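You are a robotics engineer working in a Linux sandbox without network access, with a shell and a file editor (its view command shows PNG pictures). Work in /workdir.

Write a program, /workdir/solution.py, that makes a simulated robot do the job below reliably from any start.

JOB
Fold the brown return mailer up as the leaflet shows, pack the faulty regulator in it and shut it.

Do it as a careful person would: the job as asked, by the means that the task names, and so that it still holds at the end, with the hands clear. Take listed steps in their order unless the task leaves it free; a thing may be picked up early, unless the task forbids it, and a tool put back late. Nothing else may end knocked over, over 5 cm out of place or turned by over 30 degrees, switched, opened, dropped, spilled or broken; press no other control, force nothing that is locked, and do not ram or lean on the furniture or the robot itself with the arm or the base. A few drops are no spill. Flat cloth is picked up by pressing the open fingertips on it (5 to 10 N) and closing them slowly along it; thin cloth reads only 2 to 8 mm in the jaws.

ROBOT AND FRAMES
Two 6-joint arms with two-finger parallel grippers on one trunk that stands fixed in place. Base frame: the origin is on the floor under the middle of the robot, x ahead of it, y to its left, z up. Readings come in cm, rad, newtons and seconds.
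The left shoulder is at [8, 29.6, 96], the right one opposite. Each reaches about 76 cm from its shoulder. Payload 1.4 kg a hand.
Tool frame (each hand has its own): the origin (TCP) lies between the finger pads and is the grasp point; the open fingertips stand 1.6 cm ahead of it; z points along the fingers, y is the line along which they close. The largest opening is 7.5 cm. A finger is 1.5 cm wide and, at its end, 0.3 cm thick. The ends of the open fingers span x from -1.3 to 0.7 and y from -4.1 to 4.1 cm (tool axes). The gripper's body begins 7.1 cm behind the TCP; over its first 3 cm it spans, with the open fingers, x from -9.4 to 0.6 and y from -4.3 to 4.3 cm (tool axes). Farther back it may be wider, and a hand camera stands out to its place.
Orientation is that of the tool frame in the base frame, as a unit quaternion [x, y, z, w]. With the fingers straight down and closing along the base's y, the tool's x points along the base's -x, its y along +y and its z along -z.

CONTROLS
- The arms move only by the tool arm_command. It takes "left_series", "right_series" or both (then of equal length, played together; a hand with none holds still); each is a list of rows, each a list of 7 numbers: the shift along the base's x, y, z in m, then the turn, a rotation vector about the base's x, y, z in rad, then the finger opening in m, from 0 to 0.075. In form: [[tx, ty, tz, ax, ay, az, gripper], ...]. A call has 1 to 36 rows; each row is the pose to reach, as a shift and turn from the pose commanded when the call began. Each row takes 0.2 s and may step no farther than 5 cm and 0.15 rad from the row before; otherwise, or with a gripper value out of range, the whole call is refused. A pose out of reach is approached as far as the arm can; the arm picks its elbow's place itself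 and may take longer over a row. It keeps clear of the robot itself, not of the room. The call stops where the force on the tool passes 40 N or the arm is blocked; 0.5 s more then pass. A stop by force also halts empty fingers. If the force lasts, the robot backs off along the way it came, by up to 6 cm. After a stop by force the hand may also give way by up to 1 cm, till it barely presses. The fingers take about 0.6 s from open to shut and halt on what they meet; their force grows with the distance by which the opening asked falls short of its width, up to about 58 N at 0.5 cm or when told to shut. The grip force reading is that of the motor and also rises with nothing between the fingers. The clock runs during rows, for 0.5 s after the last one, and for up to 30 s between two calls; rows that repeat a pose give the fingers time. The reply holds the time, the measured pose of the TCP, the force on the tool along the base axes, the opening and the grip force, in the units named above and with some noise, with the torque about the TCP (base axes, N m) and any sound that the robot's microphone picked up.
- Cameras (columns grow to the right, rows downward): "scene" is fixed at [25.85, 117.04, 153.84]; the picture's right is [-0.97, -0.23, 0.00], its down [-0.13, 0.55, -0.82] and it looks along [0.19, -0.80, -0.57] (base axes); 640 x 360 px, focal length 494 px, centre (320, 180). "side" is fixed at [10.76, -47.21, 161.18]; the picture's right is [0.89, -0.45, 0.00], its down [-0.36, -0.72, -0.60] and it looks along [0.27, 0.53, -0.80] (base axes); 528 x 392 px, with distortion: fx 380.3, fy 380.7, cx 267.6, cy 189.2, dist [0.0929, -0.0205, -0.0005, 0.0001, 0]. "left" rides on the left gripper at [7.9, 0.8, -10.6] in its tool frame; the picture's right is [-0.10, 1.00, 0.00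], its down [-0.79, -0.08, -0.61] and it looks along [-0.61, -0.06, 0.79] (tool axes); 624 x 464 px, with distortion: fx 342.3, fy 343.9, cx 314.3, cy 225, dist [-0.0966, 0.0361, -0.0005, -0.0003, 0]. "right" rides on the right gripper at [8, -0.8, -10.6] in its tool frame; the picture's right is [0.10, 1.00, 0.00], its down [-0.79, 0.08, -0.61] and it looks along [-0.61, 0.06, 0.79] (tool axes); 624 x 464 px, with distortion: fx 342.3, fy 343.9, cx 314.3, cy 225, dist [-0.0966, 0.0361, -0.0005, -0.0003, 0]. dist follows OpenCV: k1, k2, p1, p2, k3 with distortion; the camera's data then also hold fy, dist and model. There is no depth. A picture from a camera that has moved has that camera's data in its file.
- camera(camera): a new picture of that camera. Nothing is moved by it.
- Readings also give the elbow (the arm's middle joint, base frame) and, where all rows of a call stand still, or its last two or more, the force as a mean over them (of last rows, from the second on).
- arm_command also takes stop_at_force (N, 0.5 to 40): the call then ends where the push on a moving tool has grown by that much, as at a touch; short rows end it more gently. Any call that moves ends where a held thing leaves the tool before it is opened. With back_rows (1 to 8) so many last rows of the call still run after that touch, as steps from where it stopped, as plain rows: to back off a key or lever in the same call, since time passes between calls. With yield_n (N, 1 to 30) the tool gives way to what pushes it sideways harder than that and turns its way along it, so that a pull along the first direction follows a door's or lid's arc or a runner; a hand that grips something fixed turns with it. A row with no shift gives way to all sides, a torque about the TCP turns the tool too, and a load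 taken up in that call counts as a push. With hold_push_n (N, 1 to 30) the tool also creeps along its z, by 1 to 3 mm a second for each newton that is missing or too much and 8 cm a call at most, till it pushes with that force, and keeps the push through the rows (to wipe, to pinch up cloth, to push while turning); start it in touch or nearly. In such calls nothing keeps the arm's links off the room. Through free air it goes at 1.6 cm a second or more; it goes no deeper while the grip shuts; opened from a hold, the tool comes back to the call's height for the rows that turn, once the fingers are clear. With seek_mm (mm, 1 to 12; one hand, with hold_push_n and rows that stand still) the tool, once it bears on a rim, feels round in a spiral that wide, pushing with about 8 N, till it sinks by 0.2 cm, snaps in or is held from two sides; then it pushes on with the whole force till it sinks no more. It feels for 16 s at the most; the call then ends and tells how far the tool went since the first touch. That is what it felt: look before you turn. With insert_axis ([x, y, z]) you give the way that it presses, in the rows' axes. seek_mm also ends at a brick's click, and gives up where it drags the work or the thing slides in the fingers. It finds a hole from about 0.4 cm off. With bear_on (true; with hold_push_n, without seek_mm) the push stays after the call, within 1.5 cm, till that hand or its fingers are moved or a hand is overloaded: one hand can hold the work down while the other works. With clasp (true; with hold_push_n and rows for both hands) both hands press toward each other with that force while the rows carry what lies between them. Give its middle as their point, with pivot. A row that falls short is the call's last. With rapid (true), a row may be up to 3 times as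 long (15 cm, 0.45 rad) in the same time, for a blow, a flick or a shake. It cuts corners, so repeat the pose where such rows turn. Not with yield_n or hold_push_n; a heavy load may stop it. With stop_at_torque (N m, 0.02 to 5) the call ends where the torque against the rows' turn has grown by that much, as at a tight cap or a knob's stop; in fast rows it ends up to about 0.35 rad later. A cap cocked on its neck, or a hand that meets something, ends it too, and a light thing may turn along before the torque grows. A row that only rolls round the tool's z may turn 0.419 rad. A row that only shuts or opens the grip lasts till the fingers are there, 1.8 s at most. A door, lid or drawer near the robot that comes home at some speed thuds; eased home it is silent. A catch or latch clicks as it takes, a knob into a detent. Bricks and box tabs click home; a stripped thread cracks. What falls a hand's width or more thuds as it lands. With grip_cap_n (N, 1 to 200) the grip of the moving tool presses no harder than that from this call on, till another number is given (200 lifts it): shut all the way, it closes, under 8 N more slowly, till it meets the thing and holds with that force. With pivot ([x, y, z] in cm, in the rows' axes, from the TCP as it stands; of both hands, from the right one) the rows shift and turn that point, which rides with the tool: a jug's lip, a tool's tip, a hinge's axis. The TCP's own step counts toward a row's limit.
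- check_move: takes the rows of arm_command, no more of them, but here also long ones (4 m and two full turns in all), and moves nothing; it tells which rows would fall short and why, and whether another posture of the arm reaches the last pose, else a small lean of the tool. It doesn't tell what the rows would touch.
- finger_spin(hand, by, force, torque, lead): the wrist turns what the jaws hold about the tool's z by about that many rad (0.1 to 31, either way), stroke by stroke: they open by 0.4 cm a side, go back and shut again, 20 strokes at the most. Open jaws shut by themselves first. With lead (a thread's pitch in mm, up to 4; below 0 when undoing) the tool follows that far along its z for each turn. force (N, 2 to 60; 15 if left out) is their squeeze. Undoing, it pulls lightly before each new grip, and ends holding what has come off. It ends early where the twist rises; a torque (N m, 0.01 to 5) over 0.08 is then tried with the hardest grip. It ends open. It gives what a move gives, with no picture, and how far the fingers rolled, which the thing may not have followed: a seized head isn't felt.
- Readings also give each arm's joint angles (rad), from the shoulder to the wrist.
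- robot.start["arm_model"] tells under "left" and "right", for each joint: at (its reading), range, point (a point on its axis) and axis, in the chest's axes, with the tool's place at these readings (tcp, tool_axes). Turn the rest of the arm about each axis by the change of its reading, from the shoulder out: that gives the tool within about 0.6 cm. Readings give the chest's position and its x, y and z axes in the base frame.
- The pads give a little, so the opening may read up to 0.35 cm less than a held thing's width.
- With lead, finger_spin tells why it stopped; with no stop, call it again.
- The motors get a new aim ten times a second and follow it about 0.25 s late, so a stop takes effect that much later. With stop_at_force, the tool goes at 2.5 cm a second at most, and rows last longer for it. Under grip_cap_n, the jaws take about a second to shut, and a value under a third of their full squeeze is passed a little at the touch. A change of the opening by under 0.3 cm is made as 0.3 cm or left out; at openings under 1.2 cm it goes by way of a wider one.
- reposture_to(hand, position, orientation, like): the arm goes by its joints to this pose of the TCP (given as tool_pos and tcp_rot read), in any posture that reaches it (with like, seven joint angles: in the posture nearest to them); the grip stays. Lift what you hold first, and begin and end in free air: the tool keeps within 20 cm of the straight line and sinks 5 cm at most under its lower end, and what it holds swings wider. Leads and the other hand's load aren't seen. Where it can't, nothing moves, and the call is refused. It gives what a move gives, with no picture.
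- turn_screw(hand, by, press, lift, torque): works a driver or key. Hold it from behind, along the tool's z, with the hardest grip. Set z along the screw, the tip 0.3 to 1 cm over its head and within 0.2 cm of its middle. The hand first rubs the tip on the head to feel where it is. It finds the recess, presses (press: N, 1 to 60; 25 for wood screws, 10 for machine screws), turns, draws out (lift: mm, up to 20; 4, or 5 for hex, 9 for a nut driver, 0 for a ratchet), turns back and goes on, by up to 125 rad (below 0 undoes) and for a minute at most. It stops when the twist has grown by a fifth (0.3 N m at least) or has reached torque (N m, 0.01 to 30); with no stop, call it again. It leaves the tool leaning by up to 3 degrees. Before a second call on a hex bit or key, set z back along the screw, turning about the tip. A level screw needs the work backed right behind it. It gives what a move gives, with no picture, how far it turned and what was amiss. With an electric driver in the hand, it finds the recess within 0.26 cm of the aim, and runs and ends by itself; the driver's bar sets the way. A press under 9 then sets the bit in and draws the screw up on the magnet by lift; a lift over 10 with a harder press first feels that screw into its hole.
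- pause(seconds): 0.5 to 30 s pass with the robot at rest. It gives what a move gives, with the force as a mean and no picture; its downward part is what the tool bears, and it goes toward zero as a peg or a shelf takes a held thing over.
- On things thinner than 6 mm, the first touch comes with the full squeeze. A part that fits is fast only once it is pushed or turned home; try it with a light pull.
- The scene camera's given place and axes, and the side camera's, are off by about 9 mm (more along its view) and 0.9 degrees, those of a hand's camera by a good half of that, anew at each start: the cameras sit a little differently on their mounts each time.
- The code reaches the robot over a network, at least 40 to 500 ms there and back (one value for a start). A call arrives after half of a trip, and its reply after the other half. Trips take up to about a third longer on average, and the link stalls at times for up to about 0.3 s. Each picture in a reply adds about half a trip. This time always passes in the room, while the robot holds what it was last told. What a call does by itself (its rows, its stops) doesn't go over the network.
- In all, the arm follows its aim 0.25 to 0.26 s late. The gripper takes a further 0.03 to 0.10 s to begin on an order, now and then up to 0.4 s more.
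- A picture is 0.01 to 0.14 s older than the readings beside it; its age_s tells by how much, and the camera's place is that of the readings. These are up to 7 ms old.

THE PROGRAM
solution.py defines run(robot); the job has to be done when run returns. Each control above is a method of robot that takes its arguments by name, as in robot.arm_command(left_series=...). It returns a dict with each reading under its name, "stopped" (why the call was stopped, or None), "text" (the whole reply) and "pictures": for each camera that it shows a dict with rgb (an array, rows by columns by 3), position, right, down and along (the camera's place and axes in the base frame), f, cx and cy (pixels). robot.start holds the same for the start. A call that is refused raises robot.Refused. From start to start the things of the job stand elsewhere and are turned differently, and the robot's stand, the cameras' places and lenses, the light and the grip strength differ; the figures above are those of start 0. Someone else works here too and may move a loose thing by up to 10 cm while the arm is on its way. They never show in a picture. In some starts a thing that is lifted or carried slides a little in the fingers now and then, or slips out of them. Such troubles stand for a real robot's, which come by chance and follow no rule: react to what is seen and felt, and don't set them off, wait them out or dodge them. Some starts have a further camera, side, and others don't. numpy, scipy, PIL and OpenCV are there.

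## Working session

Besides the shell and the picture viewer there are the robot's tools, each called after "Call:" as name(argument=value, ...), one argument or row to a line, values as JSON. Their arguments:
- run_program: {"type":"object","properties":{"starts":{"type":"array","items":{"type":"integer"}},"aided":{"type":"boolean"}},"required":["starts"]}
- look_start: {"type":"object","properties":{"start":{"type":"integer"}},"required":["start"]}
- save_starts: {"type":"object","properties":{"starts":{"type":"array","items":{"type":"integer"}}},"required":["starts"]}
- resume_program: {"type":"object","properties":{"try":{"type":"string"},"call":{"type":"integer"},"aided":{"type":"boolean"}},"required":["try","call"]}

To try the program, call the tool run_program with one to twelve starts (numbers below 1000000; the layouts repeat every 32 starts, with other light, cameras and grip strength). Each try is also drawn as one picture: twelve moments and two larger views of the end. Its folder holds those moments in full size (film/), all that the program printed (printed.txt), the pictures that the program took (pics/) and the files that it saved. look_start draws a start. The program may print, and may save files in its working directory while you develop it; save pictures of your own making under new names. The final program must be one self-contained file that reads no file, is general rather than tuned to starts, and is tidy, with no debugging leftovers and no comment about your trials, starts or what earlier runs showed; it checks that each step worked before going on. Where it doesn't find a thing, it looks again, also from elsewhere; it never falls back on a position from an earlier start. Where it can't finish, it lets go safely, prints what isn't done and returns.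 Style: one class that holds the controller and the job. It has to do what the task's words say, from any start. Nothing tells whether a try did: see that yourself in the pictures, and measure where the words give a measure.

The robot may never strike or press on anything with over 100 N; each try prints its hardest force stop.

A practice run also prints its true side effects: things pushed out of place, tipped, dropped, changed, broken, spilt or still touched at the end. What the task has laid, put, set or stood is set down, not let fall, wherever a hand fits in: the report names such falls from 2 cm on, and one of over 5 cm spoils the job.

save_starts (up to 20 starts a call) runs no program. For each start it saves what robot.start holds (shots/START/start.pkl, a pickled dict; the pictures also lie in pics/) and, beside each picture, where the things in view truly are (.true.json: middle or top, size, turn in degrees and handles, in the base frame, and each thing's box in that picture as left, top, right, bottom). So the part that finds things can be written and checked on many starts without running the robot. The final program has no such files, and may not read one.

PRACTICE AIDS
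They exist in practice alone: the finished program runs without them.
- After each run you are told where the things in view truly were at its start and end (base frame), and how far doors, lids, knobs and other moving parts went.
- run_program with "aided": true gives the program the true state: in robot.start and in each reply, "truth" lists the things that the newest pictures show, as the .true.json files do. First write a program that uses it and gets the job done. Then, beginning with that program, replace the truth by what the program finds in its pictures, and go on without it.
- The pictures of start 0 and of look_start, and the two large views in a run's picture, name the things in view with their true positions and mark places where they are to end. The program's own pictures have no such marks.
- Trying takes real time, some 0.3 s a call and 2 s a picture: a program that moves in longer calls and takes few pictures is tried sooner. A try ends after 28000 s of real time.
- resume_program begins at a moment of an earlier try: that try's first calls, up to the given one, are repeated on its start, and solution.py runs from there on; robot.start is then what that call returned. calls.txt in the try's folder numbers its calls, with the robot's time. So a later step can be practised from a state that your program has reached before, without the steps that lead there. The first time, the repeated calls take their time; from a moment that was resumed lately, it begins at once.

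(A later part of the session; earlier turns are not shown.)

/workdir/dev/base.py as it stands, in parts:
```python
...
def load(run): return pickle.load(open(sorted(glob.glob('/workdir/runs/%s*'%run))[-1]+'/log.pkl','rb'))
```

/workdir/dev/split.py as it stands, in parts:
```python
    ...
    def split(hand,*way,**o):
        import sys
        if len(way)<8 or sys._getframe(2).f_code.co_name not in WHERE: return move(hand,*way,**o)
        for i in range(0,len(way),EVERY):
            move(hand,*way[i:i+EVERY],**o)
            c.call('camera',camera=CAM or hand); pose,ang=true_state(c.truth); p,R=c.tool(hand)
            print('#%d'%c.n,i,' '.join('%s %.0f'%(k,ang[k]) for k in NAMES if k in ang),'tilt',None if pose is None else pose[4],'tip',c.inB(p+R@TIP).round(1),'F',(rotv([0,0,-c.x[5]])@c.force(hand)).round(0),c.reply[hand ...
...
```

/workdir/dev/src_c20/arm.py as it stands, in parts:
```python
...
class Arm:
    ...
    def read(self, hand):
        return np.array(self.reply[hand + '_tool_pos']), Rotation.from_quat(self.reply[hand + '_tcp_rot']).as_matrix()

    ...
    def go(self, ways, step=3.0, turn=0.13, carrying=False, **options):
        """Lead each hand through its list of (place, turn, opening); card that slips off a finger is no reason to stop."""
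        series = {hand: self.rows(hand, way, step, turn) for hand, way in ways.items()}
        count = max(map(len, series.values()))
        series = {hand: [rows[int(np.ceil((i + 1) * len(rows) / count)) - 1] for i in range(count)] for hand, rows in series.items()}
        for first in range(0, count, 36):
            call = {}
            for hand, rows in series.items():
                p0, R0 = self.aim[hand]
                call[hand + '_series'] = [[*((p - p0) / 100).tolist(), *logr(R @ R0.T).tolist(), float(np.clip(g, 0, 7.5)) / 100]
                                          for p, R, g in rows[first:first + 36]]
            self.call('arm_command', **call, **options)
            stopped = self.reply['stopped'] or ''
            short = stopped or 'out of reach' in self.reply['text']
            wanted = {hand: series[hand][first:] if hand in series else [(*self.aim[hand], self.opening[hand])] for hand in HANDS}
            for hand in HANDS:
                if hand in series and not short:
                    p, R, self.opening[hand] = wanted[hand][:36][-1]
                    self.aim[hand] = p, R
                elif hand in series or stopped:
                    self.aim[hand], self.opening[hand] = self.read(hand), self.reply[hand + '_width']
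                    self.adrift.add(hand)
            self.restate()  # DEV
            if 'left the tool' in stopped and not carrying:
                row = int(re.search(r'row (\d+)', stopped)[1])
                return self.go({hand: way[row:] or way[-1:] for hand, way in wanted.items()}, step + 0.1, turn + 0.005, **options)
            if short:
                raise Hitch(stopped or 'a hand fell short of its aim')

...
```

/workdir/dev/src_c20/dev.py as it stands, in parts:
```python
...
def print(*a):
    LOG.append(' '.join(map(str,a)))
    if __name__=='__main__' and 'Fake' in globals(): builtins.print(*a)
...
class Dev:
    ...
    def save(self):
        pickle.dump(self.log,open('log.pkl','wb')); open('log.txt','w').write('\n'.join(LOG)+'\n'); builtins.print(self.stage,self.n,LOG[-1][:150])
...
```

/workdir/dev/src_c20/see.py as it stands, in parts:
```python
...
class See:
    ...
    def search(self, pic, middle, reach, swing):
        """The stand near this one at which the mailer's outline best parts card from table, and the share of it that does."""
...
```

```bash
cd /workdir; python3 - <<'E'
from PIL import Image, ImageDraw
import json
names='366_right 369_right 372_right 375_right 385_left 389_right 392_right 395_right 398_right 406_right 410_right 413_right 417_left 421_right 425_right 429_left 434_right 438_left 442_left 446_right'.split()
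W,H=312,232
im=Image.new('RGB',(5*W,4*H))
for i,n in enumerate(names):
    p=Image.open(f'runs/175_start215/pics/{n}.png').resize((W,H)); d=ImageDraw.Draw(p); d.text((3,H-12),n,fill='yellow'); im.paste(p,((i%5)*W,(i//5)*H))
im.save('/tmp/m.png')
E
sed -n 335,420p runs/175_start215/calls.txt | tr '\n' ';' | sed 's/arm_command/a/g'
```

```text
335 893.1 s camera;336 895.8 s a;337 901.1 s a;338 902.4 s pause;339 902.7 s camera;340 904.8 s a;341 906.1 s pause;342 906.4 s camera;343 908.3 s a;344 909.7 s pause;345 909.9 s camera;346 912.5 s a;347 913.8 s pause;348 914.0 s camera;349 916.7 s a;350 918.4 s a;351 923.0 s a;352 925.2 s a;353 927.7 s a;354 931.6 s a;355 932.9 s pause;356 933.1 s camera;357 935.1 s a;358 936.4 s pause;359 936.7 s camera;360 939.0 s a;361 940.3 s pause;362 940.6 s camera;363 945.8 s a;364 948.2 s a;365 949.5 s pause;366 949.8 s camera;367 953.0 s a;368 957.7 s a;369 959.0 s pause;370 959.3 s camera;371 964.9 s a;372 967.2 s a;373 968.6 s pause;374 968.8 s camera;375 971.9 s a;376 976.6 s a;377 978.0 s pause;378 978.2 s camera;379 983.6 s a;380 987.0 s a;381 988.3 s pause;382 988.5 s camera;383 992.8 s a;384 996.5 s a;385 997.9 s pause;386 998.1 s camera;387 1002.4 s a;388 1004.7 s a;389 1006.1 s pause;390 1006.3 s camera;391 1009.1 s a;392 1013.9 s a;393 1015.2 s pause;394 1015.5 s camera;395 1020.9 s a;396 1022.8 s a;397 1024.1 s pause;398 1024.4 s camera;399 1027.0 s a;400 1033.0 s a;401 1034.3 s pause;402 1034.5 s camera;403 1041.1 s a;404 1042.7 s a;405 1044.0 s pause;406 1044.2 s camera;407 1046.5 s a;408 1052.0 s a;409 1053.4 s pause;410 1053.7 s camera;411 1059.5 s a;412 1061.3 s a;413 1062.6 s pause;414 1062.9 s camera;415 1065.2 s a;416 1070.5 s a;417 1071.9 s pause;418 1072.1 s camera;419 1078.2 s a;420 1082.2 s a;
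```

View /tmp/m.png

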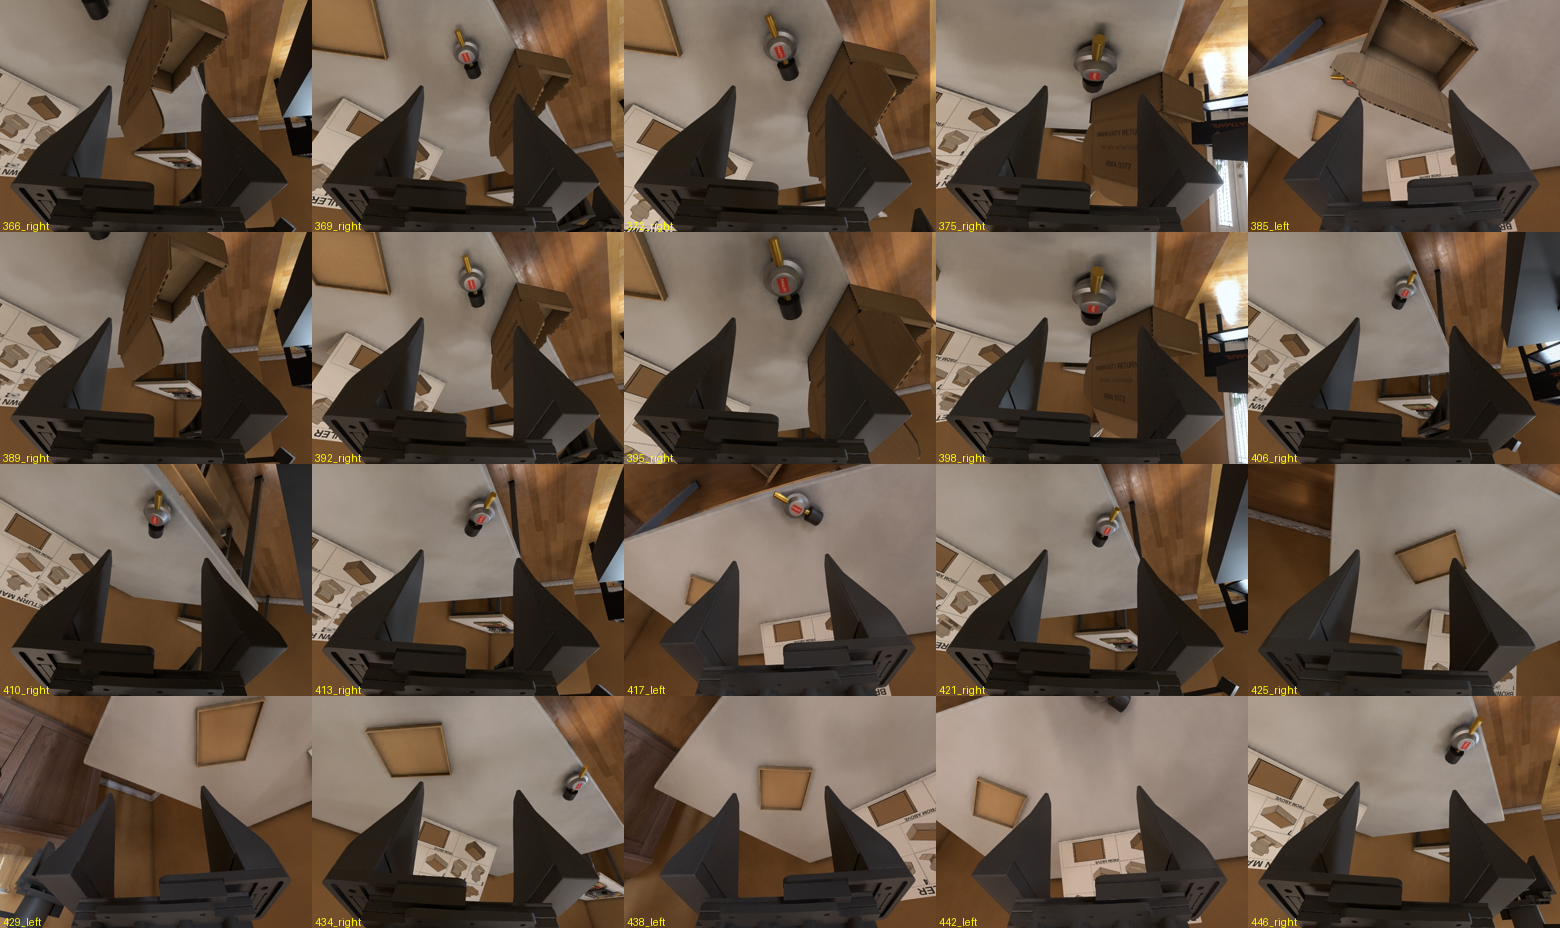

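```bash
cd /workdir; python3 - <<'E'
from PIL import Image, ImageDraw
import json
names='301_left 304_left 317_left 324_right 328_right 332_right 335_right 338_right 347_right 350_right 353_right 358_left'.split()
W,H=390,290
im=Image.new('RGB',(4*W,3*H))
for i,n in enumerate(names):
    p=Image.open(f'runs/175_start215/pics/{n}.png').resize((W,H)); d=ImageDraw.Draw(p); d.text((3,H-12),n,fill='yellow'); im.paste(p,((i%4)*W,(i//4)*H))
im.save('/tmp/m.png')
E
sed -n 280,335p runs/175_start215/calls.txt | tr '\n' ';' | sed 's/arm_command/a/g'; cat dev/probe2.py
```

```text
280 791.3 s pause;281 791.6 s camera;282 793.9 s a;283 795.2 s pause;284 795.4 s camera;285 797.3 s a;286 798.7 s pause;287 798.9 s camera;288 802.6 s a;289 804.0 s pause;290 804.2 s camera;291 806.7 s a;292 808.5 s a;293 816.4 s a;294 818.8 s a;295 820.7 s a;296 823.3 s a;297 826.7 s a;298 828.0 s pause;299 828.3 s camera;300 830.3 s a;301 831.6 s pause;302 831.9 s camera;303 833.8 s a;304 835.1 s pause;305 835.4 s camera;306 839.6 s a;307 842.5 s a;308 843.9 s pause;309 844.1 s camera;310 848.0 s a;311 852.0 s a;312 853.3 s pause;313 853.6 s camera;314 857.9 s a;315 863.2 s a;316 864.6 s pause;317 864.8 s camera;318 866.9 s a;319 868.3 s pause;320 868.5 s camera;321 870.2 s a;322 871.6 s pause;323 871.8 s camera;324 874.5 s a;325 875.9 s pause;326 876.1 s camera;327 878.8 s a;328 880.7 s a;329 882.8 s a;330 887.3 s a;331 888.2 s reposture_to;332 890.6 s a;333 891.5 s reposture_to;334 892.9 s pause;335 893.1 s camera;def run(robot):
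    print('\n'.join(l for l in robot.start['text'].splitlines() if l.startswith(('right_tool', 'right_tcp', 'right_width', 'right_grip', 'right_contact', 'stopp'))))
    for cam in ('scene', 'side', 'right'):
        try:
            r = robot.camera(camera=cam)
        except robot.Refused:
            continue
        for t in r.get('truth', []):
            if 'regulator' in t['name']:
                print(cam, {k: v for k, v in t.items() if k != 'box'})
```

View /tmp/m.png

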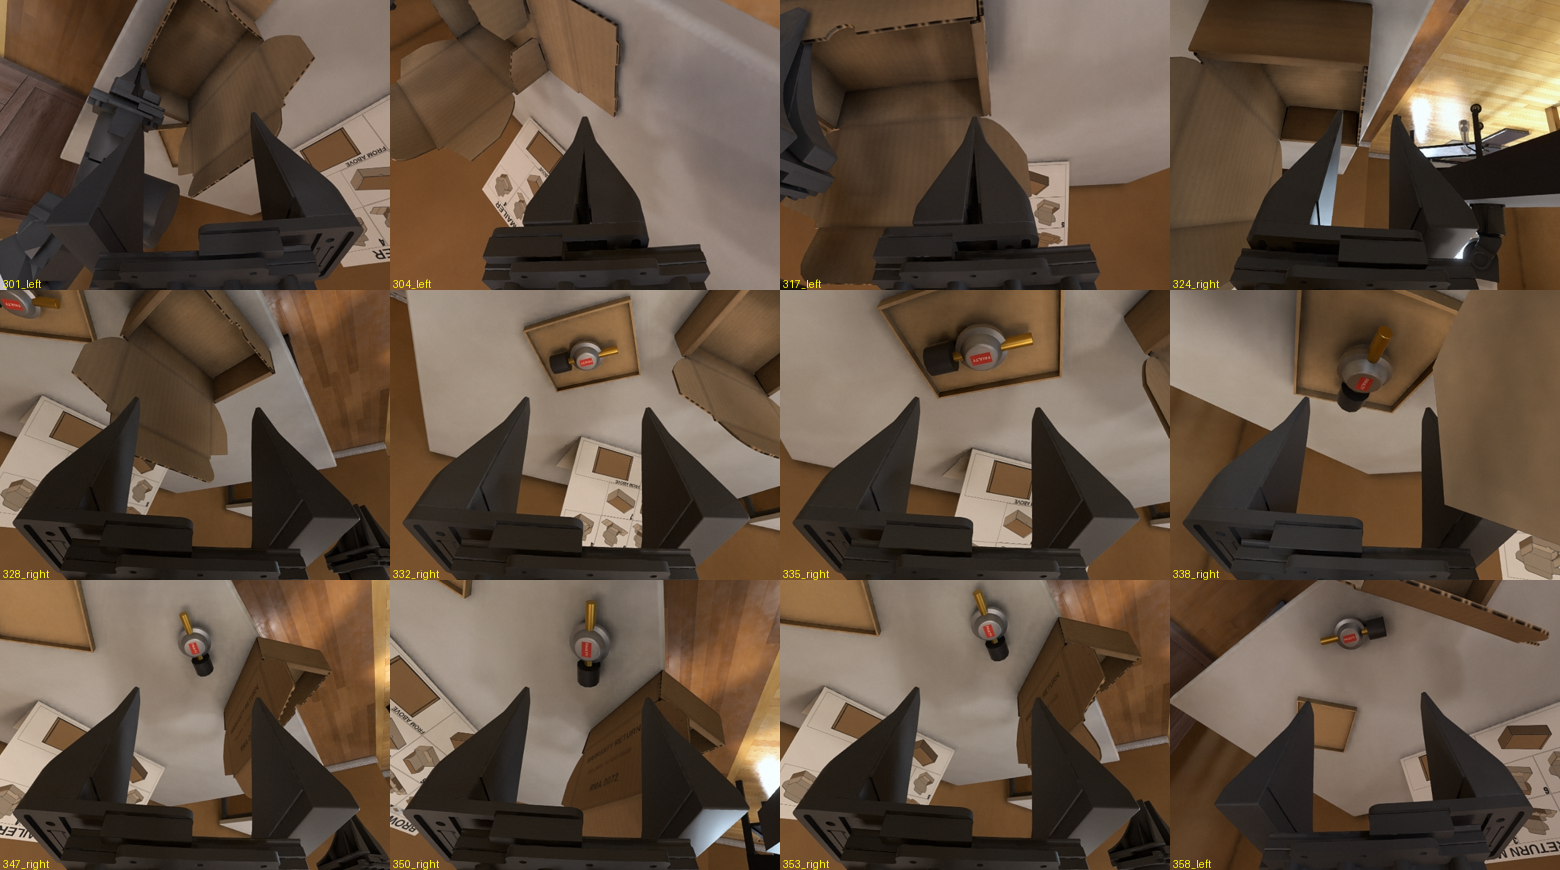

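```bash
cd /workdir; cat dev/base.py; grep -n "def " src/arm.py src/geo.py | cut -c1-150
```

```text
import pickle,sys,glob
_d=pickle.load(open('/workdir/shots/0/start.pkl','rb')); MODEL=_d['arm_model']
for _f in ['geo.py','arm.py','see.py','job.py','dev.py']: exec(open('/workdir/src/'+_f).read())
class Fake:
    Refused=KeyError
    def __init__(s,d): s.start=d
def offline(start=0): return X(Fake(pickle.load(open('/workdir/shots/%d/start.pkl'%start,'rb'))))
def load(run): return pickle.load(open(sorted(glob.glob('/workdir/runs/%s*'%run))[-1]+'/log.pkl','rb'))
src/arm.py:25:    def start_arms(self, robot):
src/arm.py:43:    def read(self, hand):
src/arm.py:46:    def joints(self, hand):
src/arm.py:49:    def force(self, hand):
src/arm.py:52:    def forward(self, hand, q):
src/arm.py:62:    def inverse(self, hand, p, R):
src/arm.py:83:    def misreading(self, hand, x):
src/arm.py:86:    def tool(self, hand, x=None):
src/arm.py:92:    def aim_for(self, hand, p, R, point, push):
src/arm.py:99:    def plan(self, hand, poses, moving=None, pinch=False):
src/arm.py:129:    def balls(self, hand, postures, opening):
src/arm.py:146:    def clearance(self, hand, postures, opening, skip=0, moving=None):
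src/arm.py:157:    def route(self, hand, goal, opening, margin=3.0):
src/arm.py:184:    def call(self, control, **arguments):
src/arm.py:189:    def wait(self, seconds):
src/arm.py:192:    def rows(self, hand, way, step, turn):
src/arm.py:208:    def go(self, ways, step=3.0, turn=0.13, carrying=False, **options):
src/arm.py:237:    def move(self, hand, *way, **options):
src/arm.py:240:    def insist(self, hand, pose, most=1.5):
src/arm.py:251:    def travel(self, hand, target, **options):
src/geo.py:16:def other_hand(hand):
src/geo.py:20:def vec(*v):
src/geo.py:24:def unit(v):
src/geo.py:29:def rotv(v):
src/geo.py:33:def logr(R):
src/geo.py:37:def rotz(degrees):
src/geo.py:41:def wrap(degrees):
src/geo.py:45:def down(heading=0, pitch=0, roll=0):
src/geo.py:50:def build_panels():
src/geo.py:85:def sides_of(corners):
src/geo.py:93:def build_slabs():
src/geo.py:102:def build_rim(step=0.4):
src/geo.py:116:def build_chain():
src/geo.py:136:def crease(name):
src/geo.py:140:def panel_frames(x):
src/geo.py:150:def carry(frames, panel, points, shift=True):
src/geo.py:154:def cast(frames, origin, rays):
src/geo.py:167:def distance_to_panels(frames, points, moving=None):
src/geo.py:178:def project(pic, view, points):
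src/geo.py:192:def rays_of(pic, view, pixels):
src/geo.py:198:def given_view(pic):
src/geo.py:202:def build_inland():
src/geo.py:213:def inland(points):
src/geo.py:218:def stood(stands, points):
```

```bash
cd /workdir; python3 - <<'E'
import re
s=open('src/arm.py').read()
for name in ('clearance','plan','travel','placed','hull','card_points','body_points'):
    m=re.search(r'    def %s\(.*?(?=\n    def |\n    # ----|\Z)'%name,s,re.S)
    if m: print(m.group(0))
s=open('src/job.py').read()
for name in ('clearance','plan','travel','placed','overview'):
    m=re.search(r'    def %s\(.*?(?=\n    def |\n    # ----|\Z)'%name,s,re.S)
    if m: print(m.group(0))
E
grep -n "WHOLE_HAND\|FINGER_ENDS\|^FINGERS\|CARRY_HEIGHT =" src/geo.py src/arm.py | cut -c1-220
```

```text
    def clearance(self, hand, postures, opening, skip=0, moving=None):
        """For each posture, the arm's distance from the mailer, the furniture and the other arm."""
        centres, radii = self.balls(hand, postures + self.x[OFFSET[hand]], opening)
        centres, radii, other = centres[:, skip:], radii[skip:], other_hand(hand)
        others, other_radii = self.balls(other, self.joints(other)[None] + self.x[OFFSET[other]], self.opening[other])
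        gaps = [centres[..., 2] - TABLE, distance_to_panels(panel_frames(self.x), centres, moving),
                (np.linalg.norm(centres[:, :, None] - others, axis=-1) - other_radii).min(-1) - 1.8]
        for low, high in self.obstacles.values():
            gaps.append(np.linalg.norm(centres - np.clip(centres, low, high), axis=-1))
        return (np.min(gaps, 0) - radii).min(1)

    def plan(self, hand, poses, moving=None, pinch=False):
        """Commands for poses in the base frame, each tilted as little as keeps the arm within reach and clear.

        The crease named as moving, and all that it carries, is meant to be touched.
        A pinch keeps one tilt in the plane of the pads throughout, and leaves that plane only for want of reach.
        """
        place, turn, opening, point, push, square = (np.array(column) for column in zip(*poses))
        tilts = PINCH_TILTS if pinch else TILTS @ rotv(self.x[5] * UP).T
        R = Rotation.from_rotvec(tilts).as_matrix()
        R = turn[:, None] @ R if pinch else R @ turn[:, None]
        q, margin = self.inverse(hand, place[:, None] - (R @ point[:, None, :, None])[..., 0], R)
        gap = self.clearance(hand, q.reshape(-1, 6), opening.max(), FINGER_ENDS, moving).reshape(margin.shape)
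        askew = deg(np.linalg.norm(R[..., 1] - turn[:, None, :, 1], axis=-1)) * (square | pinch)[:, None]
        cost = deg(np.linalg.norm(tilts, axis=1)) ** 2 / 30 + 1.5 * askew ** 2 + 8 * np.maximum(1 - gap, 0) ** 2
        cost += 400 * np.maximum(0.12 - margin, 0) + 5000 * np.maximum(0.035 - margin, 0)
        change = deg(tilts[:, None] - tilts) ** 2 @ (0.25, 1000 if pinch else 0.25, 0.25)
        for i in range(len(poses) - 1, 0, -1):
            cost[i - 1] += (cost[i] + change).min(1)
        chosen = [cost[0].argmin()]
        for row in cost[1:]:
            chosen.append((row + change[chosen[-1]]).argmin())
        picked = np.arange(len(poses)), chosen
        self.planned = deg(np.linalg.norm(tilts[chosen], axis=1)).max(), margin[picked].min(), gap[picked].min()  # DEV
        if self.planned[0] > 13 or self.planned[2] < 0: print('   plan', hand, moving, 'tilt %.0f margin %.2f gap %.1f' % self.planned, gap[picked].argmin(), len(poses))  # DEV
        if margin[picked].min() < 0.02:
            raise Hitch('out of reach')
        return [(*self.aim_for(hand, place[i], R[i, k], point[i], push[i]), opening[i]) for i, k in enumerate(chosen)]

    def travel(self, hand, target, **options):
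        """Go to the target round whatever is in the way. After a stop, the commanded pose is named anew there."""
        p, R, opening = target
        opening = self.opening[hand] if opening is None else opening
        stations, way = self.route(hand, self.inverse(hand, p, R)[0] + self.x[OFFSET[hand]], max(opening, self.opening[hand])), []
        for a, b in zip(stations, stations[1:]):
            fine = [self.forward(hand, q)[:2] for q in np.linspace(a, b, 12)]
            need = max(max(np.linalg.norm(u[0] - v[0]) / 4, np.linalg.norm(logr(u[1] @ v[1].T)) / 0.125) for u, v in zip(fine, fine[1:]))
            way += [(*self.forward(hand, q)[:2], None) for q in np.linspace(a, b, int(11 * need) + 2)[1:]]
        way = [(p1, R1, None if i < 2 else opening) for i, (p1, R1, _) in enumerate(way[:-1])] + [(p, R, opening)]
        self.move(hand, *way, step=4.5, turn=0.14, **options)
        if hand in self.adrift:
            self.call('reposture_to', hand=hand, position=p.tolist(), orientation=Rotation.from_matrix(R).as_quat().tolist(),
                      like=self.reply[hand + '_joint angles'])
            self.adrift.remove(hand)
            self.restate()  # DEV

    def placed(self, poses, stand=None):
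        """Poses from the mailer's frame into the base frame."""
        x, y, yaw = self.x[STAND] if stand is None else stand
        frame = rotv(yaw * UP)
        return [pose._replace(place=vec(x, y, TABLE) + frame @ pose.place, turn=frame @ pose.turn, push=frame @ pose.push)
                for pose in poses]

    def overview(self, hand, target=(0, 2, 5), **guesses):
        found = self.update(self.look_from_afar(hand, self.at(*target), 32), guesses, 6, 16)
        self.compare(hand, guesses)  # DEV
        if not found:
            raise Hitch('the mailer is not as expected')

src/arm.py:17:FINGER_ENDS, FINGERS, WHOLE_HAND = 8, 2 * len(FINGER_BALLS), 2 * len(FINGER_BALLS) + len(HAND_BALLS)
src/arm.py:110:        gap = self.clearance(hand, q.reshape(-1, 6), opening.max(), FINGER_ENDS, moving).reshape(margin.shape)
```

```bash
cd /workdir; sed -n 1,24p src/arm.py | cut -c1-200; sed -n 129,145p src/arm.py; sed -n 157,183p src/arm.py; ls -d runs/*start55 runs/*start23 runs/*start87 runs/*start119 runs/*start151 runs/*start183 2>/dev/null; ls runs/095_start55 | head; cat runs/175_start215/pics/338_right.json | head -c 700; grep -n "def restate" -A22 src/dev.py | head -5; grep -n "def " src/dev.py
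```

```text
STIFFNESS = np.array([250, 350, 250, 20, 22, 18.])
JOINTS = [0, 1, 3, 4, 5, 6]
ELBOW_STRAIGHT, SHOULDER_AHEAD, WRIST_LINK = 0.24, 2.0, 7.39
KNUCKLE = np.array([-4.4, 0, -16.64])
TIP = np.array([0.3, 0, 1.6])
MOUNTING_PLATE = np.array([[-12, -46, 77], [17, 46, 87]])
TILTS = np.array([(0, 0, 0)] + [rotz(way) @ (rad(tilt), 0, 0) for tilt in (4, 8, 12, 17, 22, 28) for way in range(0, 360, 30)])
PINCH_TILTS = rad([(x, y, z) for y in range(-28, 29, 4) for x, z in ((0, 0), (6, 0), (-6, 0), (0, 6), (0, -6))])
# Where a point of the tool is to be, the force that it is to give there, and whether the pads must keep their plane.
Pose = namedtuple('Pose', 'place turn opening point push square', defaults=(0.0, TIP, np.zeros(3), False))
# Balls that cover a finger (at no opening) and the rest of the hand: x, y, z in the tool frame and radius.
FINGER_BALLS = np.array([(-0.3, 0.15, 0.9, 0.7), (-0.8, 0.3, -0.7, 1.1), (-0.5, 0.6, -2.6, 1.2), (-2.9, 0.6, -2.6, 1.2),
                         (-0.7, 0.9, -5, 1.5), (-3.1, 0.9, -5, 1.5), (-5.5, 0.9, -5.2, 1.5), (-7.6, 0.9, -6, 1.2)])
HAND_BALLS = np.array([(x, y, -9, 2.3) for x in (-7.4, -4.4, -1.4) for y in (-2.3, 2.3)]
                      + [(x, y, -7.9, 1) for x in (-8.6, -5.8, -3, -0.2) for y in (-3.7, 3.7)]
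                      + [(-4.4, 0, -13, 3.3), (-4.4, 0, -17, 3.6), (1.5, 0, -12.5, 1), (4.5, 0, -12, 1), (8.3, 0, -11.3, 2.1)])
FINGER_ENDS, FINGERS, WHOLE_HAND = 8, 2 * len(FINGER_BALLS), 2 * len(FINGER_BALLS) + len(HAND_BALLS)


class Hitch(Exception):
    """A step did not go as planned."""


class Arm:
    def balls(self, hand, postures, opening):
        """Centres (for each posture) and radii of the balls that cover an arm; the fingers come first."""
        arm, R, t, links = self.arm[hand], np.eye(3)[None], np.zeros((1, 3)), []
        for axis, point, angles in zip(arm['axis'], arm['point'], (postures - arm['at']).T):
            turn = Rotation.from_rotvec(np.outer(angles, axis)).as_matrix()
            t, R = t + (R @ (point - turn @ point)[..., None])[..., 0], R @ turn
            links.append((R, t))
        finger = FINGER_BALLS + (0, opening / 2, 0, 0)
        tool = np.vstack([np.stack([finger, finger * (1, -1, 1, 1)], 1).reshape(-1, 4), HAND_BALLS])
        _, _, elbow, wrist, knuckle, _ = arm['point']
        crook = 6 * unit(np.cross(wrist - elbow, arm['axis'][2]))
        parts = ((5, arm['tcp'] + tool[:, :3] @ arm['turn'].T, tool[:, 3]),
                 (3, np.array([knuckle + 2.5 * arm['axis'][4], (knuckle + wrist) / 2]), [4.4, 4]),
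                 (2, np.linspace(wrist, elbow + crook, 6), np.linspace(4.3, 6, 6)))
        centres = [points @ links[link][0].transpose(0, 2, 1) + links[link][1][:, None] for link, points, _ in parts]
        return np.concatenate(centres, 1), np.concatenate([radii for _, _, radii in parts])

    def route(self, hand, goal, opening, margin=3.0):
        """Postures that lead to the goal through free air: the shortest way over random stations."""
        start, (low, high) = self.joints(hand), self.arm[hand]['range'].T
        random, scale = self.random, np.array([45, 45, 30, 15, 15, 8.])
        stations = start + random.uniform(-0.1, 1.1, (160, 1)).clip(0, 1) * (goal - start)
        stations += random.uniform(0.15, 1, (160, 1)) * random.normal((0, -0.4, 0.1, -0.2, 0, 0), (.3, .3, .3, .35, .3, .2), (160, 6))
        stations = np.clip(stations, low + (0.1, 0.1, 0.5, 0.1, 0.1, 0.1), high - 0.1)
        stations = np.vstack([start, goal, stations[self.clearance(hand, stations, opening) > margin][:60]])
        length = np.linalg.norm((stations[:, None] - stations) * scale, axis=-1) + 3
        tight, cost, checked = self.clearance(hand, stations[:2], opening), length.copy(), set()
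        while True:
            came_from = dijkstra(cost, indices=1, return_predecessors=True)[1]
            path = [0]
            while path[-1] != 1:
                path.append(came_from[path[-1]])
            fresh = {(min(a, b), max(a, b)) for a, b in zip(path, path[1:])} - checked
            if not fresh or len(checked) > 400:
                return stations[path]
            for a, b in fresh:
                postures = np.linspace(stations[a], stations[b], int(length[a, b] / 1.5) + 2)
                from_ends = np.linalg.norm((postures[:, None] - stations[:2]) * scale, axis=-1)
                wanted = np.minimum(margin, (tight - 0.3 + 0.15 * from_ends).min(1))
                cost[a, b] = cost[b, a] = length[a, b] + 30 * np.maximum(wanted - self.clearance(hand, postures, opening), 0).sum()
            checked |= fresh

    # ---- motion

runs/083_start23
runs/094_start55
runs/095_start55
runs/102_start87
runs/109_start119
runs/126_start151
runs/160_start183
calls.txt
film
film.png
log.pkl
log.txt
pics
printed.txt
solution.py
{"position": [43.5, 1.48, 88.43], "right": [0.5122, 0.8588, -0.0059], "down": [0.2841, -0.163, 0.9448], "along": [0.8105, -0.4856, -0.3275], "f": 342.3, "cx": 314.3, "cy": 225.0, "fy": 343.9, "dist": [-0.0966, 0.0361, -0.0005, -0.0003, 0], "model": "radial", "age_s": 0.054}40:    def restate(self):
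41-        if self.log: self.log[-1]['state']=self.state()
42-    def save(self):
43-        pickle.dump(self.log,open('log.pkl','wb')); open('log.txt','w').write('\n'.join(LOG)+'\n'); builtins.print(self.stage,self.n,LOG[-1][:150])
44-    def changes(self,ang):
3:def print(*a):
10:def true_state(truth):
25:    def start_dev(self):
29:    def state(self): return pickle.dumps({k:v for k,v in self.__dict__.items() if k not in('log','robot','reply','arm','truth','troubles')})
30:    def note(self,control,args):
40:    def restate(self):
42:    def save(self):
44:    def changes(self,ang):
47:    def peek(self,cam):
51:    def spy(self,tag,hand='right'):
57:    def tilt_peek(self):
61:    def trouble(self):
64:    def compare(self,cam,guesses):
70:    def compare_regulator(self):
73:    def inB(self,p): return rotv([0,0,-self.x[5]])@(p-np.r_[self.x[:2],TABLE])
74:    def achieve(self,task,work,done=None,attempts=None,**creases):
81:    def __init__(self,robot):
```

```bash
cd /workdir; cat dev/b.py; cat dev/quiet.py; cat dev/rim.py; cat dev/one.py; sed -n 1,200p src/dev.py | grep -n "def snapshot\|def restore\|def stage\|def spy" 
```

```text
"""b.py exp.py [RUN CALL]: build solution.py from src + experiment, optionally with the state of an earlier try"""
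import sys,pickle,glob
d=pickle.load(open('/workdir/shots/0/start.pkl','rb'))
src='MODEL=%r\n'%d['arm_model']
if len(sys.argv)>2:
    r=sorted(glob.glob('/workdir/runs/%s*'%sys.argv[2]))[-1]
    e=[e for e in pickle.load(open(r+'/log.pkl','rb')) if e['n']==int(sys.argv[3])][0]
    src+='RESUME=%r\n'%e['state']; print(r,e['kind'],e['r']['clock'])
if len(sys.argv)>4: src+='STAGE=%s\n'%sys.argv[4]
if len(sys.argv)>5: src+='LAST=%s\n'%sys.argv[5]
src+=''.join(open('/workdir/src/'+f).read()+'\n' for f in ['geo.py','arm.py','see.py','job.py','dev.py'])+open('/workdir/dev/'+sys.argv[1]).read()
compile(src,'s','exec'); open('/workdir/solution.py','w').write(src)
Dev.PEEK=False
def run(robot):
    c=X(robot)
    try: c.do_job()
    except SystemExit: pass
    finally: c.save()
ROUNDS=12; SEED=5
def run(robot):
    c=X(robot); rng=np.random.default_rng(SEED); hand='right'
    for h in HANDS:
        c.aim[h],c.opening[h]=c.read(h),c.reply[h+'_width']; c.adrift.add(h)
    def way_drop(take,put):
        for _ in range(200):
            a=rng.uniform(-8,8); side=rng.choice([0,0,1,1,2,2]); o=rng.uniform(-2.5,2)
            local=[(8+o,a*.8),(a,6.5+o),(a,-6.5-o)][side]
            place=c.tray[:2]+rotv(c.tray[2]*UP)[:2,:2]@local
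            if not (np.linalg.norm(place-c.x[:2])>20 and place[0]<66 and place[1]>-34): continue
            turn=wrap(2*(deg(c.tray[2]-c.regulator[2])+rng.uniform(-60,60)))/2
            to=take._replace(place=vec(*place,TABLE+3.8),turn=rotz(turn)@take.turn,opening=0)
            way=[backed_off(take, 3), take, shifted(take, 0, 0, 3)._replace(opening=0),to,to,shifted(to,0,0,3)]
            try: c.plan(hand,way,None,True)
            except Hitch: continue
            print('   drop',side,'a %.1f o %.1f'%(a,o))
            return way
    c.regulator_way=way_drop
    c.state=lambda:b''
    def tray():
        t=[t for t in c.truth or [] if t['name']=='regulator tray' and 'centre' in t]
        if t: c.tray=np.r_[np.array(t[0]['centre'][:2])-(1.0,1.0),rad(t[0]['yaw'])]
    try:
        c.attempt=1; c.withdraw(); c.unsettle(6); c.find_mailer()
        for i in range(ROUNDS):
            print('== round',i)
            try:
                c.find_regulator(c.regulator[:2])
                if i: tray()
                c.slide_off_rim(hand)
                c.carry_regulator(hand)
            except c.troubles as hitch:
                print('Trouble',hitch); c.trouble(); c.withdraw()
        c.withdraw()
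    finally: c.save()
ATTEMPTS=1
def run(robot):
    c=X(robot)
    try: c.do_job()
    except SystemExit: pass
    finally: c.save()
51:    def spy(self,tag,hand='right'):
```

```bash
cd /workdir; sed -n 22,110p src/dev.py | cut -c1-220; grep -n "regulator\|label\|pack" runs/095_start55/log.txt | head -20 | cut -c1-200
```

```text
    return pose,ang
class Dev:
    n=0; stage=0; last={}; truth=None; seen=(0,0,0,0); found=None; surprise=0; PEEK=True
    def start_dev(self):
        self.log=[]
        if 'RESUME' in globals():
            self.__dict__.update(pickle.loads(RESUME)); self.stage_count=0; self.truth=[]; self.stage=globals().get('STAGE',self.stage)
    def state(self): return pickle.dumps({k:v for k,v in self.__dict__.items() if k not in('log','robot','reply','arm','truth','troubles')})
    def note(self,control,args):
        self.n+=1; r=self.reply; kw={}
        if control=='camera':
            self.truth=r.get('truth'); kw=dict(cam=args['camera'],tag='',pic=r['pictures'][args['camera']],truth=self.truth)
        else:
            extra=[l for l in r['text'].split('\n') if not l.startswith(('left_','right_','clock','chest')) and 'joints allow' not in l and 'stops so far' not in l]
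            if extra: print('  #%d'%self.n,[l[:110] for l in extra])
        import sys; f=sys._getframe(); st=[]
        while f: st.append(f.f_code.co_name); f=f.f_back
        self.log.append(dict(kind='pic' if kw else 'move',n=self.n,state=self.state(),stack=st[2:8],r={k:v for k,v in r.items() if k not in('pictures','arm_model')},**kw))
    def restate(self):
        if self.log: self.log[-1]['state']=self.state()
    def save(self):
        pickle.dump(self.log,open('log.pkl','wb')); open('log.txt','w').write('\n'.join(LOG)+'\n'); builtins.print(self.stage,self.n,LOG[-1][:150])
    def changes(self,ang):
        ch={k:ang[k] for k in PANEL if k in ang and abs(ang[k]-self.last.get(k,0))>2.5}; self.last=dict(self.last,**ch)
        return ' '.join('%s %.0f'%kv for kv in ch.items())
    def peek(self,cam):
        if not self.PEEK or self.truth is None: return
        self.call('camera',camera=cam); pose,ang=true_state(self.truth); self.log[-1]['tag']='peek'
        print('#%d peek'%self.n,cam[0],'' if pose is None or not pose[4] else 'tilt %d'%pose[4],self.changes(ang),'F',rotv([0,0,-self.x[5]])@self.force(cam),'w',self.reply[cam+'_width']); self.restate()
    def spy(self,tag,hand='right'):
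        w,F=self.reply[hand+'_width'],self.force(hand); p,R=self.tool(hand); s=''
        if self.PEEK and self.truth is not None:
            r=self.reply; self.call('camera',camera='side' if 'side' in self.robot.start['pictures'] else 'scene'); self.log[-1]['tag']='peek'; self.reply=r
            s=' '.join('%s %s %s t%s'%(t['name'][:3],t['centre'],t['yaw'],t['tilt']) for t in self.truth if 'regulator' in t['name'] and 'centre' in t)
        print('#%d'%self.n,tag,'w',w,'tip',p+R@TIP,'F',F,s); self.restate()
    def tilt_peek(self):
        if self.truth is None: return
        self.call('camera',camera='scene'); pose,ang=true_state(self.truth); self.log[-1]['tag']='peek'
        print('   tipped',None if pose is None else pose[4],{TRUE[t['name'][20:]]:t['centre'][2] for t in self.truth if 'now' in t and 'inner' in t['name']}); self.restate()
    def trouble(self):
        import traceback,sys
        print('   at #%d'%self.n,'>'.join(f.name for f in traceback.extract_tb(sys.exc_info()[2])[1:]))
    def compare(self,cam,guesses):
        pose,ang=true_state(self.truth); s=''
        if pose is not None:
            s='err(%.1f %.1f %.1f)%s '%(self.x[0]-pose[0],self.x[1]-pose[1],wrap(deg(self.x[5])-pose[3]),' t%d'%pose[4] if pose[4] else '')
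        s+=self.changes(ang)+' | '+' '.join('%s%s=%.0f'%(k,'' if abs(self.angle(k)-ang.get(k,self.angle(k)))<6 else '!(%.0f)'%ang[k],self.angle(k)) for k in list(PANEL)[1:] if k in guesses or abs(self.angle(k)-ang.get(k,
        print('#%d'%self.n,cam[0],'(%.1f %.1f %.0f)'%(*self.x[:2],deg(self.x[5])),s,'%d/%d %d%%%d s%.0f'%(*(self.seen+(0,0))[:4],self.surprise),'' if self.found is None else 'f%.2f'%self.found[1]); self.found=None; self.
    def compare_regulator(self):
        t=[t for t in self.truth or [] if 'faulty' in t['name'] and 'centre' in t]
        print('#%d reg'%self.n,self.regulator*(1,1,57.3),np.array(self.label),t and (t[0]['centre'],t[0]['yaw'],t[0]['tilt'])); self.restate()
    def inB(self,p): return rotv([0,0,-self.x[5]])@(p-np.r_[self.x[:2],TABLE])
    def achieve(self,task,work,done=None,attempts=None,**creases):
        self.stage_count=getattr(self,'stage_count',0)+1
        if self.stage_count<self.stage: return
        if self.stage_count>globals().get('LAST',99): raise SystemExit
        self.stage=self.stage_count
        Job.achieve(self,task,work,done,attempts or ATTEMPTS,**creases)
class X(Dev,Job,Arm,See):
    def __init__(self,robot):
        self.start_arms(robot); self.start_estimate(); self.start_dev()
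1:== 14 packing the regulator 303
5:   label [57.99 -8.2   2.39] [57.61 -7.61  2.36]
```

```bash
cd /workdir; cat runs/095_start55/log.txt | head -20 | cut -c1-200; cat > dev/packst.py <<'E'
exec(open('/workdir/dev/base.py').read())
import os,re
# collect the state at the start of carry_regulator for every layout
out={}
for d in sorted(glob.glob('/workdir/runs/*_start*'),reverse=True):
    s=int(d.split('start')[1]); lay=s%32
    if lay in out or not os.path.exists(d+'/log.pkl') or not os.path.exists(d+'/log.txt'): continue
    t=open(d+'/log.txt').read()
    if '== 14 pack' not in t or 'label' not in t or '== 15' not in t: continue
    log=pickle.load(open(d+'/log.pkl','rb'))
    es=[e for e in log if e['kind']=='pic' and ('pack' in e['stack'] or 'carry_regulator' in e['stack']) and e['state']]
    es=[e for e in es if 'regulator' in pickle.loads(e['state']).get('obstacles',{}) and e['stack'][1] in('carry_regulator','pack')]
    if es: out[lay]=(d,es[0]['state'],es[0]['r']); print(lay,d,es[0]['n'],es[0]['stack'][:3],flush=True)
    del log
pickle.dump(out,open('/workdir/dev/packst.pkl','wb'))
E
time python3 dev/packst.py
```

```text
== 14 packing the regulator 303
#307 r (41.8 11.5 -83) err(-0.5 0.4 0.1)  | front=90 frontearL!(90)=96 956/7 81%281 s6 
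#311 r (41.9 11.4 -83) err(-0.4 0.3 0.1)  | frontearL!(90)=96 801/4 81%399 s7 f0.71
#317 reg [ 57.61  -7.61 135.42] [1.32 2.08] ([58.2, -8.5, 76.0], -45.0, 0)
   label [57.99 -8.2   2.39] [57.61 -7.61  2.36]
   plan right None tilt 0 margin 0.53 gap -0.4 7 9
   grip 5.08
#325 peek r tilt 2  F [ 4.09 -6.04  1.  ] w 5.08
  #326 ['the right forearm leant on something, up to 6 N']
#333 reg [42.2  11.53 73.93] [1.32 2.11] ([42.7, 11.5, 75.9], 75.0, 0)Traceback (most recent call last):
  File "/workdir/dev/packst.py", line 13, in <module>
    if es: out[lay]=(d,es[0]['state'],es[0]['r']); print(lay,d,es[0]['n'],es[0]['stack'][:3],flush=True)
                                                   ~~~~~^^^^^^^^^^^^^^^^^^^^^^^^^^^^^^^^^^^^^^^^^^^^^^^^
TypeError: print() got an unexpected keyword argument 'flush'

real	0m1.102s
user	0m0.894s
sys	0m0.197s
```

```bash
cd /workdir; sed -i "s/print(lay,d,es\[0\]\['n'\],es\[0\]\['stack'\]\[:3\],flush=True)/pass/" dev/packst.py; echo "import builtins; builtins.print(sorted(out))" >> dev/packst.py; time python3 dev/packst.py; sed -n 1,9p src/dev.py | cut -c1-200; grep -n "CARRY_HEIGHT" src/*.py | head -3;  sed -n 50,84p src/geo.py | cut -c1-200
```

```text
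[0, 1, 2, 3, 4, 5, 6, 7, 8, 9, 10, 11, 12, 13, 14, 15, 16, 17, 18, 19, 20, 21, 22, 23, 24, 25, 26, 27, 28, 29, 30, 31]
import pickle,builtins
LOG=[]
def print(*a):
    LOG.append(' '.join(map(str,a)))
    if __name__=='__main__' and 'Fake' in globals(): builtins.print(*a)
np.set_printoptions(precision=2, suppress=True, linewidth=170)
TRUE={'front wall':'front','back wall':'back','lid':'lid','tuck flap':'tuck'}
for _w,_s in (('left','L'),('right','R')):
    TRUE.update({_w+' outer wall':'outer'+_s,_w+' wall top':'top'+_s,_w+' inner wall':'inner'+_s,_w+' lid wing':'wing'+_s,_w+' front ear':'frontear'+_s,_w+' back ear':'backear'+_s})
src/job.py:10:CARRY_HEIGHT = 9
src/job.py:700:            poses = [take, backed_off(take, 8), *self.placed([put, shifted(put, 0, -1, CARRY_HEIGHT)])]
src/job.py:710:        (x, y, _), over = self.regulator_in_mailer(), shifted(put, 0, -1, CARRY_HEIGHT)
def build_panels():
    """The blank's panels: name, parent, a point of the crease, the way from it, corners.

    A corner's third number is 1 where the side that begins there is a cut edge.
    """
    panels = [('floor', None, (0, 0), (1, 0), [(-9.33, -5.65, 0), (9.33, -5.65, 0), (9.33, 5.65, 0), (-9.33, 5.65, 0)]),
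              ('front', 'floor', (0, -5.645), (0, -1),
               [(-9, -5.645, 0), (-9, -10.95, 1), (-1.1, -10.95, 0), (1.1, -10.95, 1), (9, -10.95, 0), (9, -5.645, 0)]),
              ('back', 'floor', (0, 5.645), (0, 1), [(-9, 5.645, 0), (9, 5.645, 0), (9, 10.965, 0), (-9, 10.965, 0)]),
              ('lid', 'back', (0, 10.965), (0, 1), [(-8.2, 10.965, 0), (8.2, 10.965, 0), (8.2, 21.92, 0), (-8.2, 21.92, 0)]),
              ('tuck', 'lid', (0, 21.92), (0, 1),
               [(-7.9, 21.92, 0), (7.9, 21.92, 1), (7.9, 24.7, 1), (7.4, 26.1, 1), (6, 26.6, 1), (-6, 26.6, 1),
                (-7.4, 26.1, 1), (-7.9, 24.7, 1)])]
    for side, s in (('L', -1), ('R', 1)):
        half = [('outer', 'floor', 9.327, [(9.327, -5.7, 1), (14.63, -5.7, 0), (14.63, 5.7, 1), (9.327, 5.7, 0)]),
                ('top', 'outer' + side, 14.63, [(14.63, -5.35, 1), (15.305, -5.35, 0), (15.305, 5.35, 1), (14.63, 5.35, 0)]),
                ('inner', 'top' + side, 15.305, [(15.305, -5.35, 1), (20.5, -5.25, 1), (20.5, 5.25, 1), (15.305, 5.35, 0)]),
                ('wing', 'lid', 8.2, [(8.2, 11.1, 0), (8.5, 11.1, 1), (10, 12.1, 1), (11.5, 13.7, 1), (12.6, 15.6, 1),
                                      (12.6, 19.7, 1), (8.2, 21.33, 0)])]
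        for wall, t in (('front', -1), ('back', 1)):
            ear = [(9, 5.9, 1), (13.8, 5.9, 0), (14.1, 6.2, 1), (14.1, 9.3, 1), (11.7, 10.7, 1), (9, 10.7, 0)]
            half.append((wall + 'ear', wall, 9.0, [(x, t * y, c) for x, y, c in ear]))
        panels += [(name + side, parent, (s * at, 0), (s, 0), [(s * x, y, c) for x, y, c in corners])
                   for name, parent, at, corners in half]
    return panels


PANELS = build_panels()
PANEL = {p[0]: i for i, p in enumerate(PANELS)}
PARENT = [PANEL.get(p[1]) for p in PANELS]
PIVOT = np.array([(*p[2], 0) for p in PANELS], float)
AXIS = np.cross([(*p[3], 0) for p in PANELS], UP)
CORNERS = [np.array(p[4], float) for p in PANELS]


real	0m7.062s
user	0m2.824s
sys	0m2.279s
```

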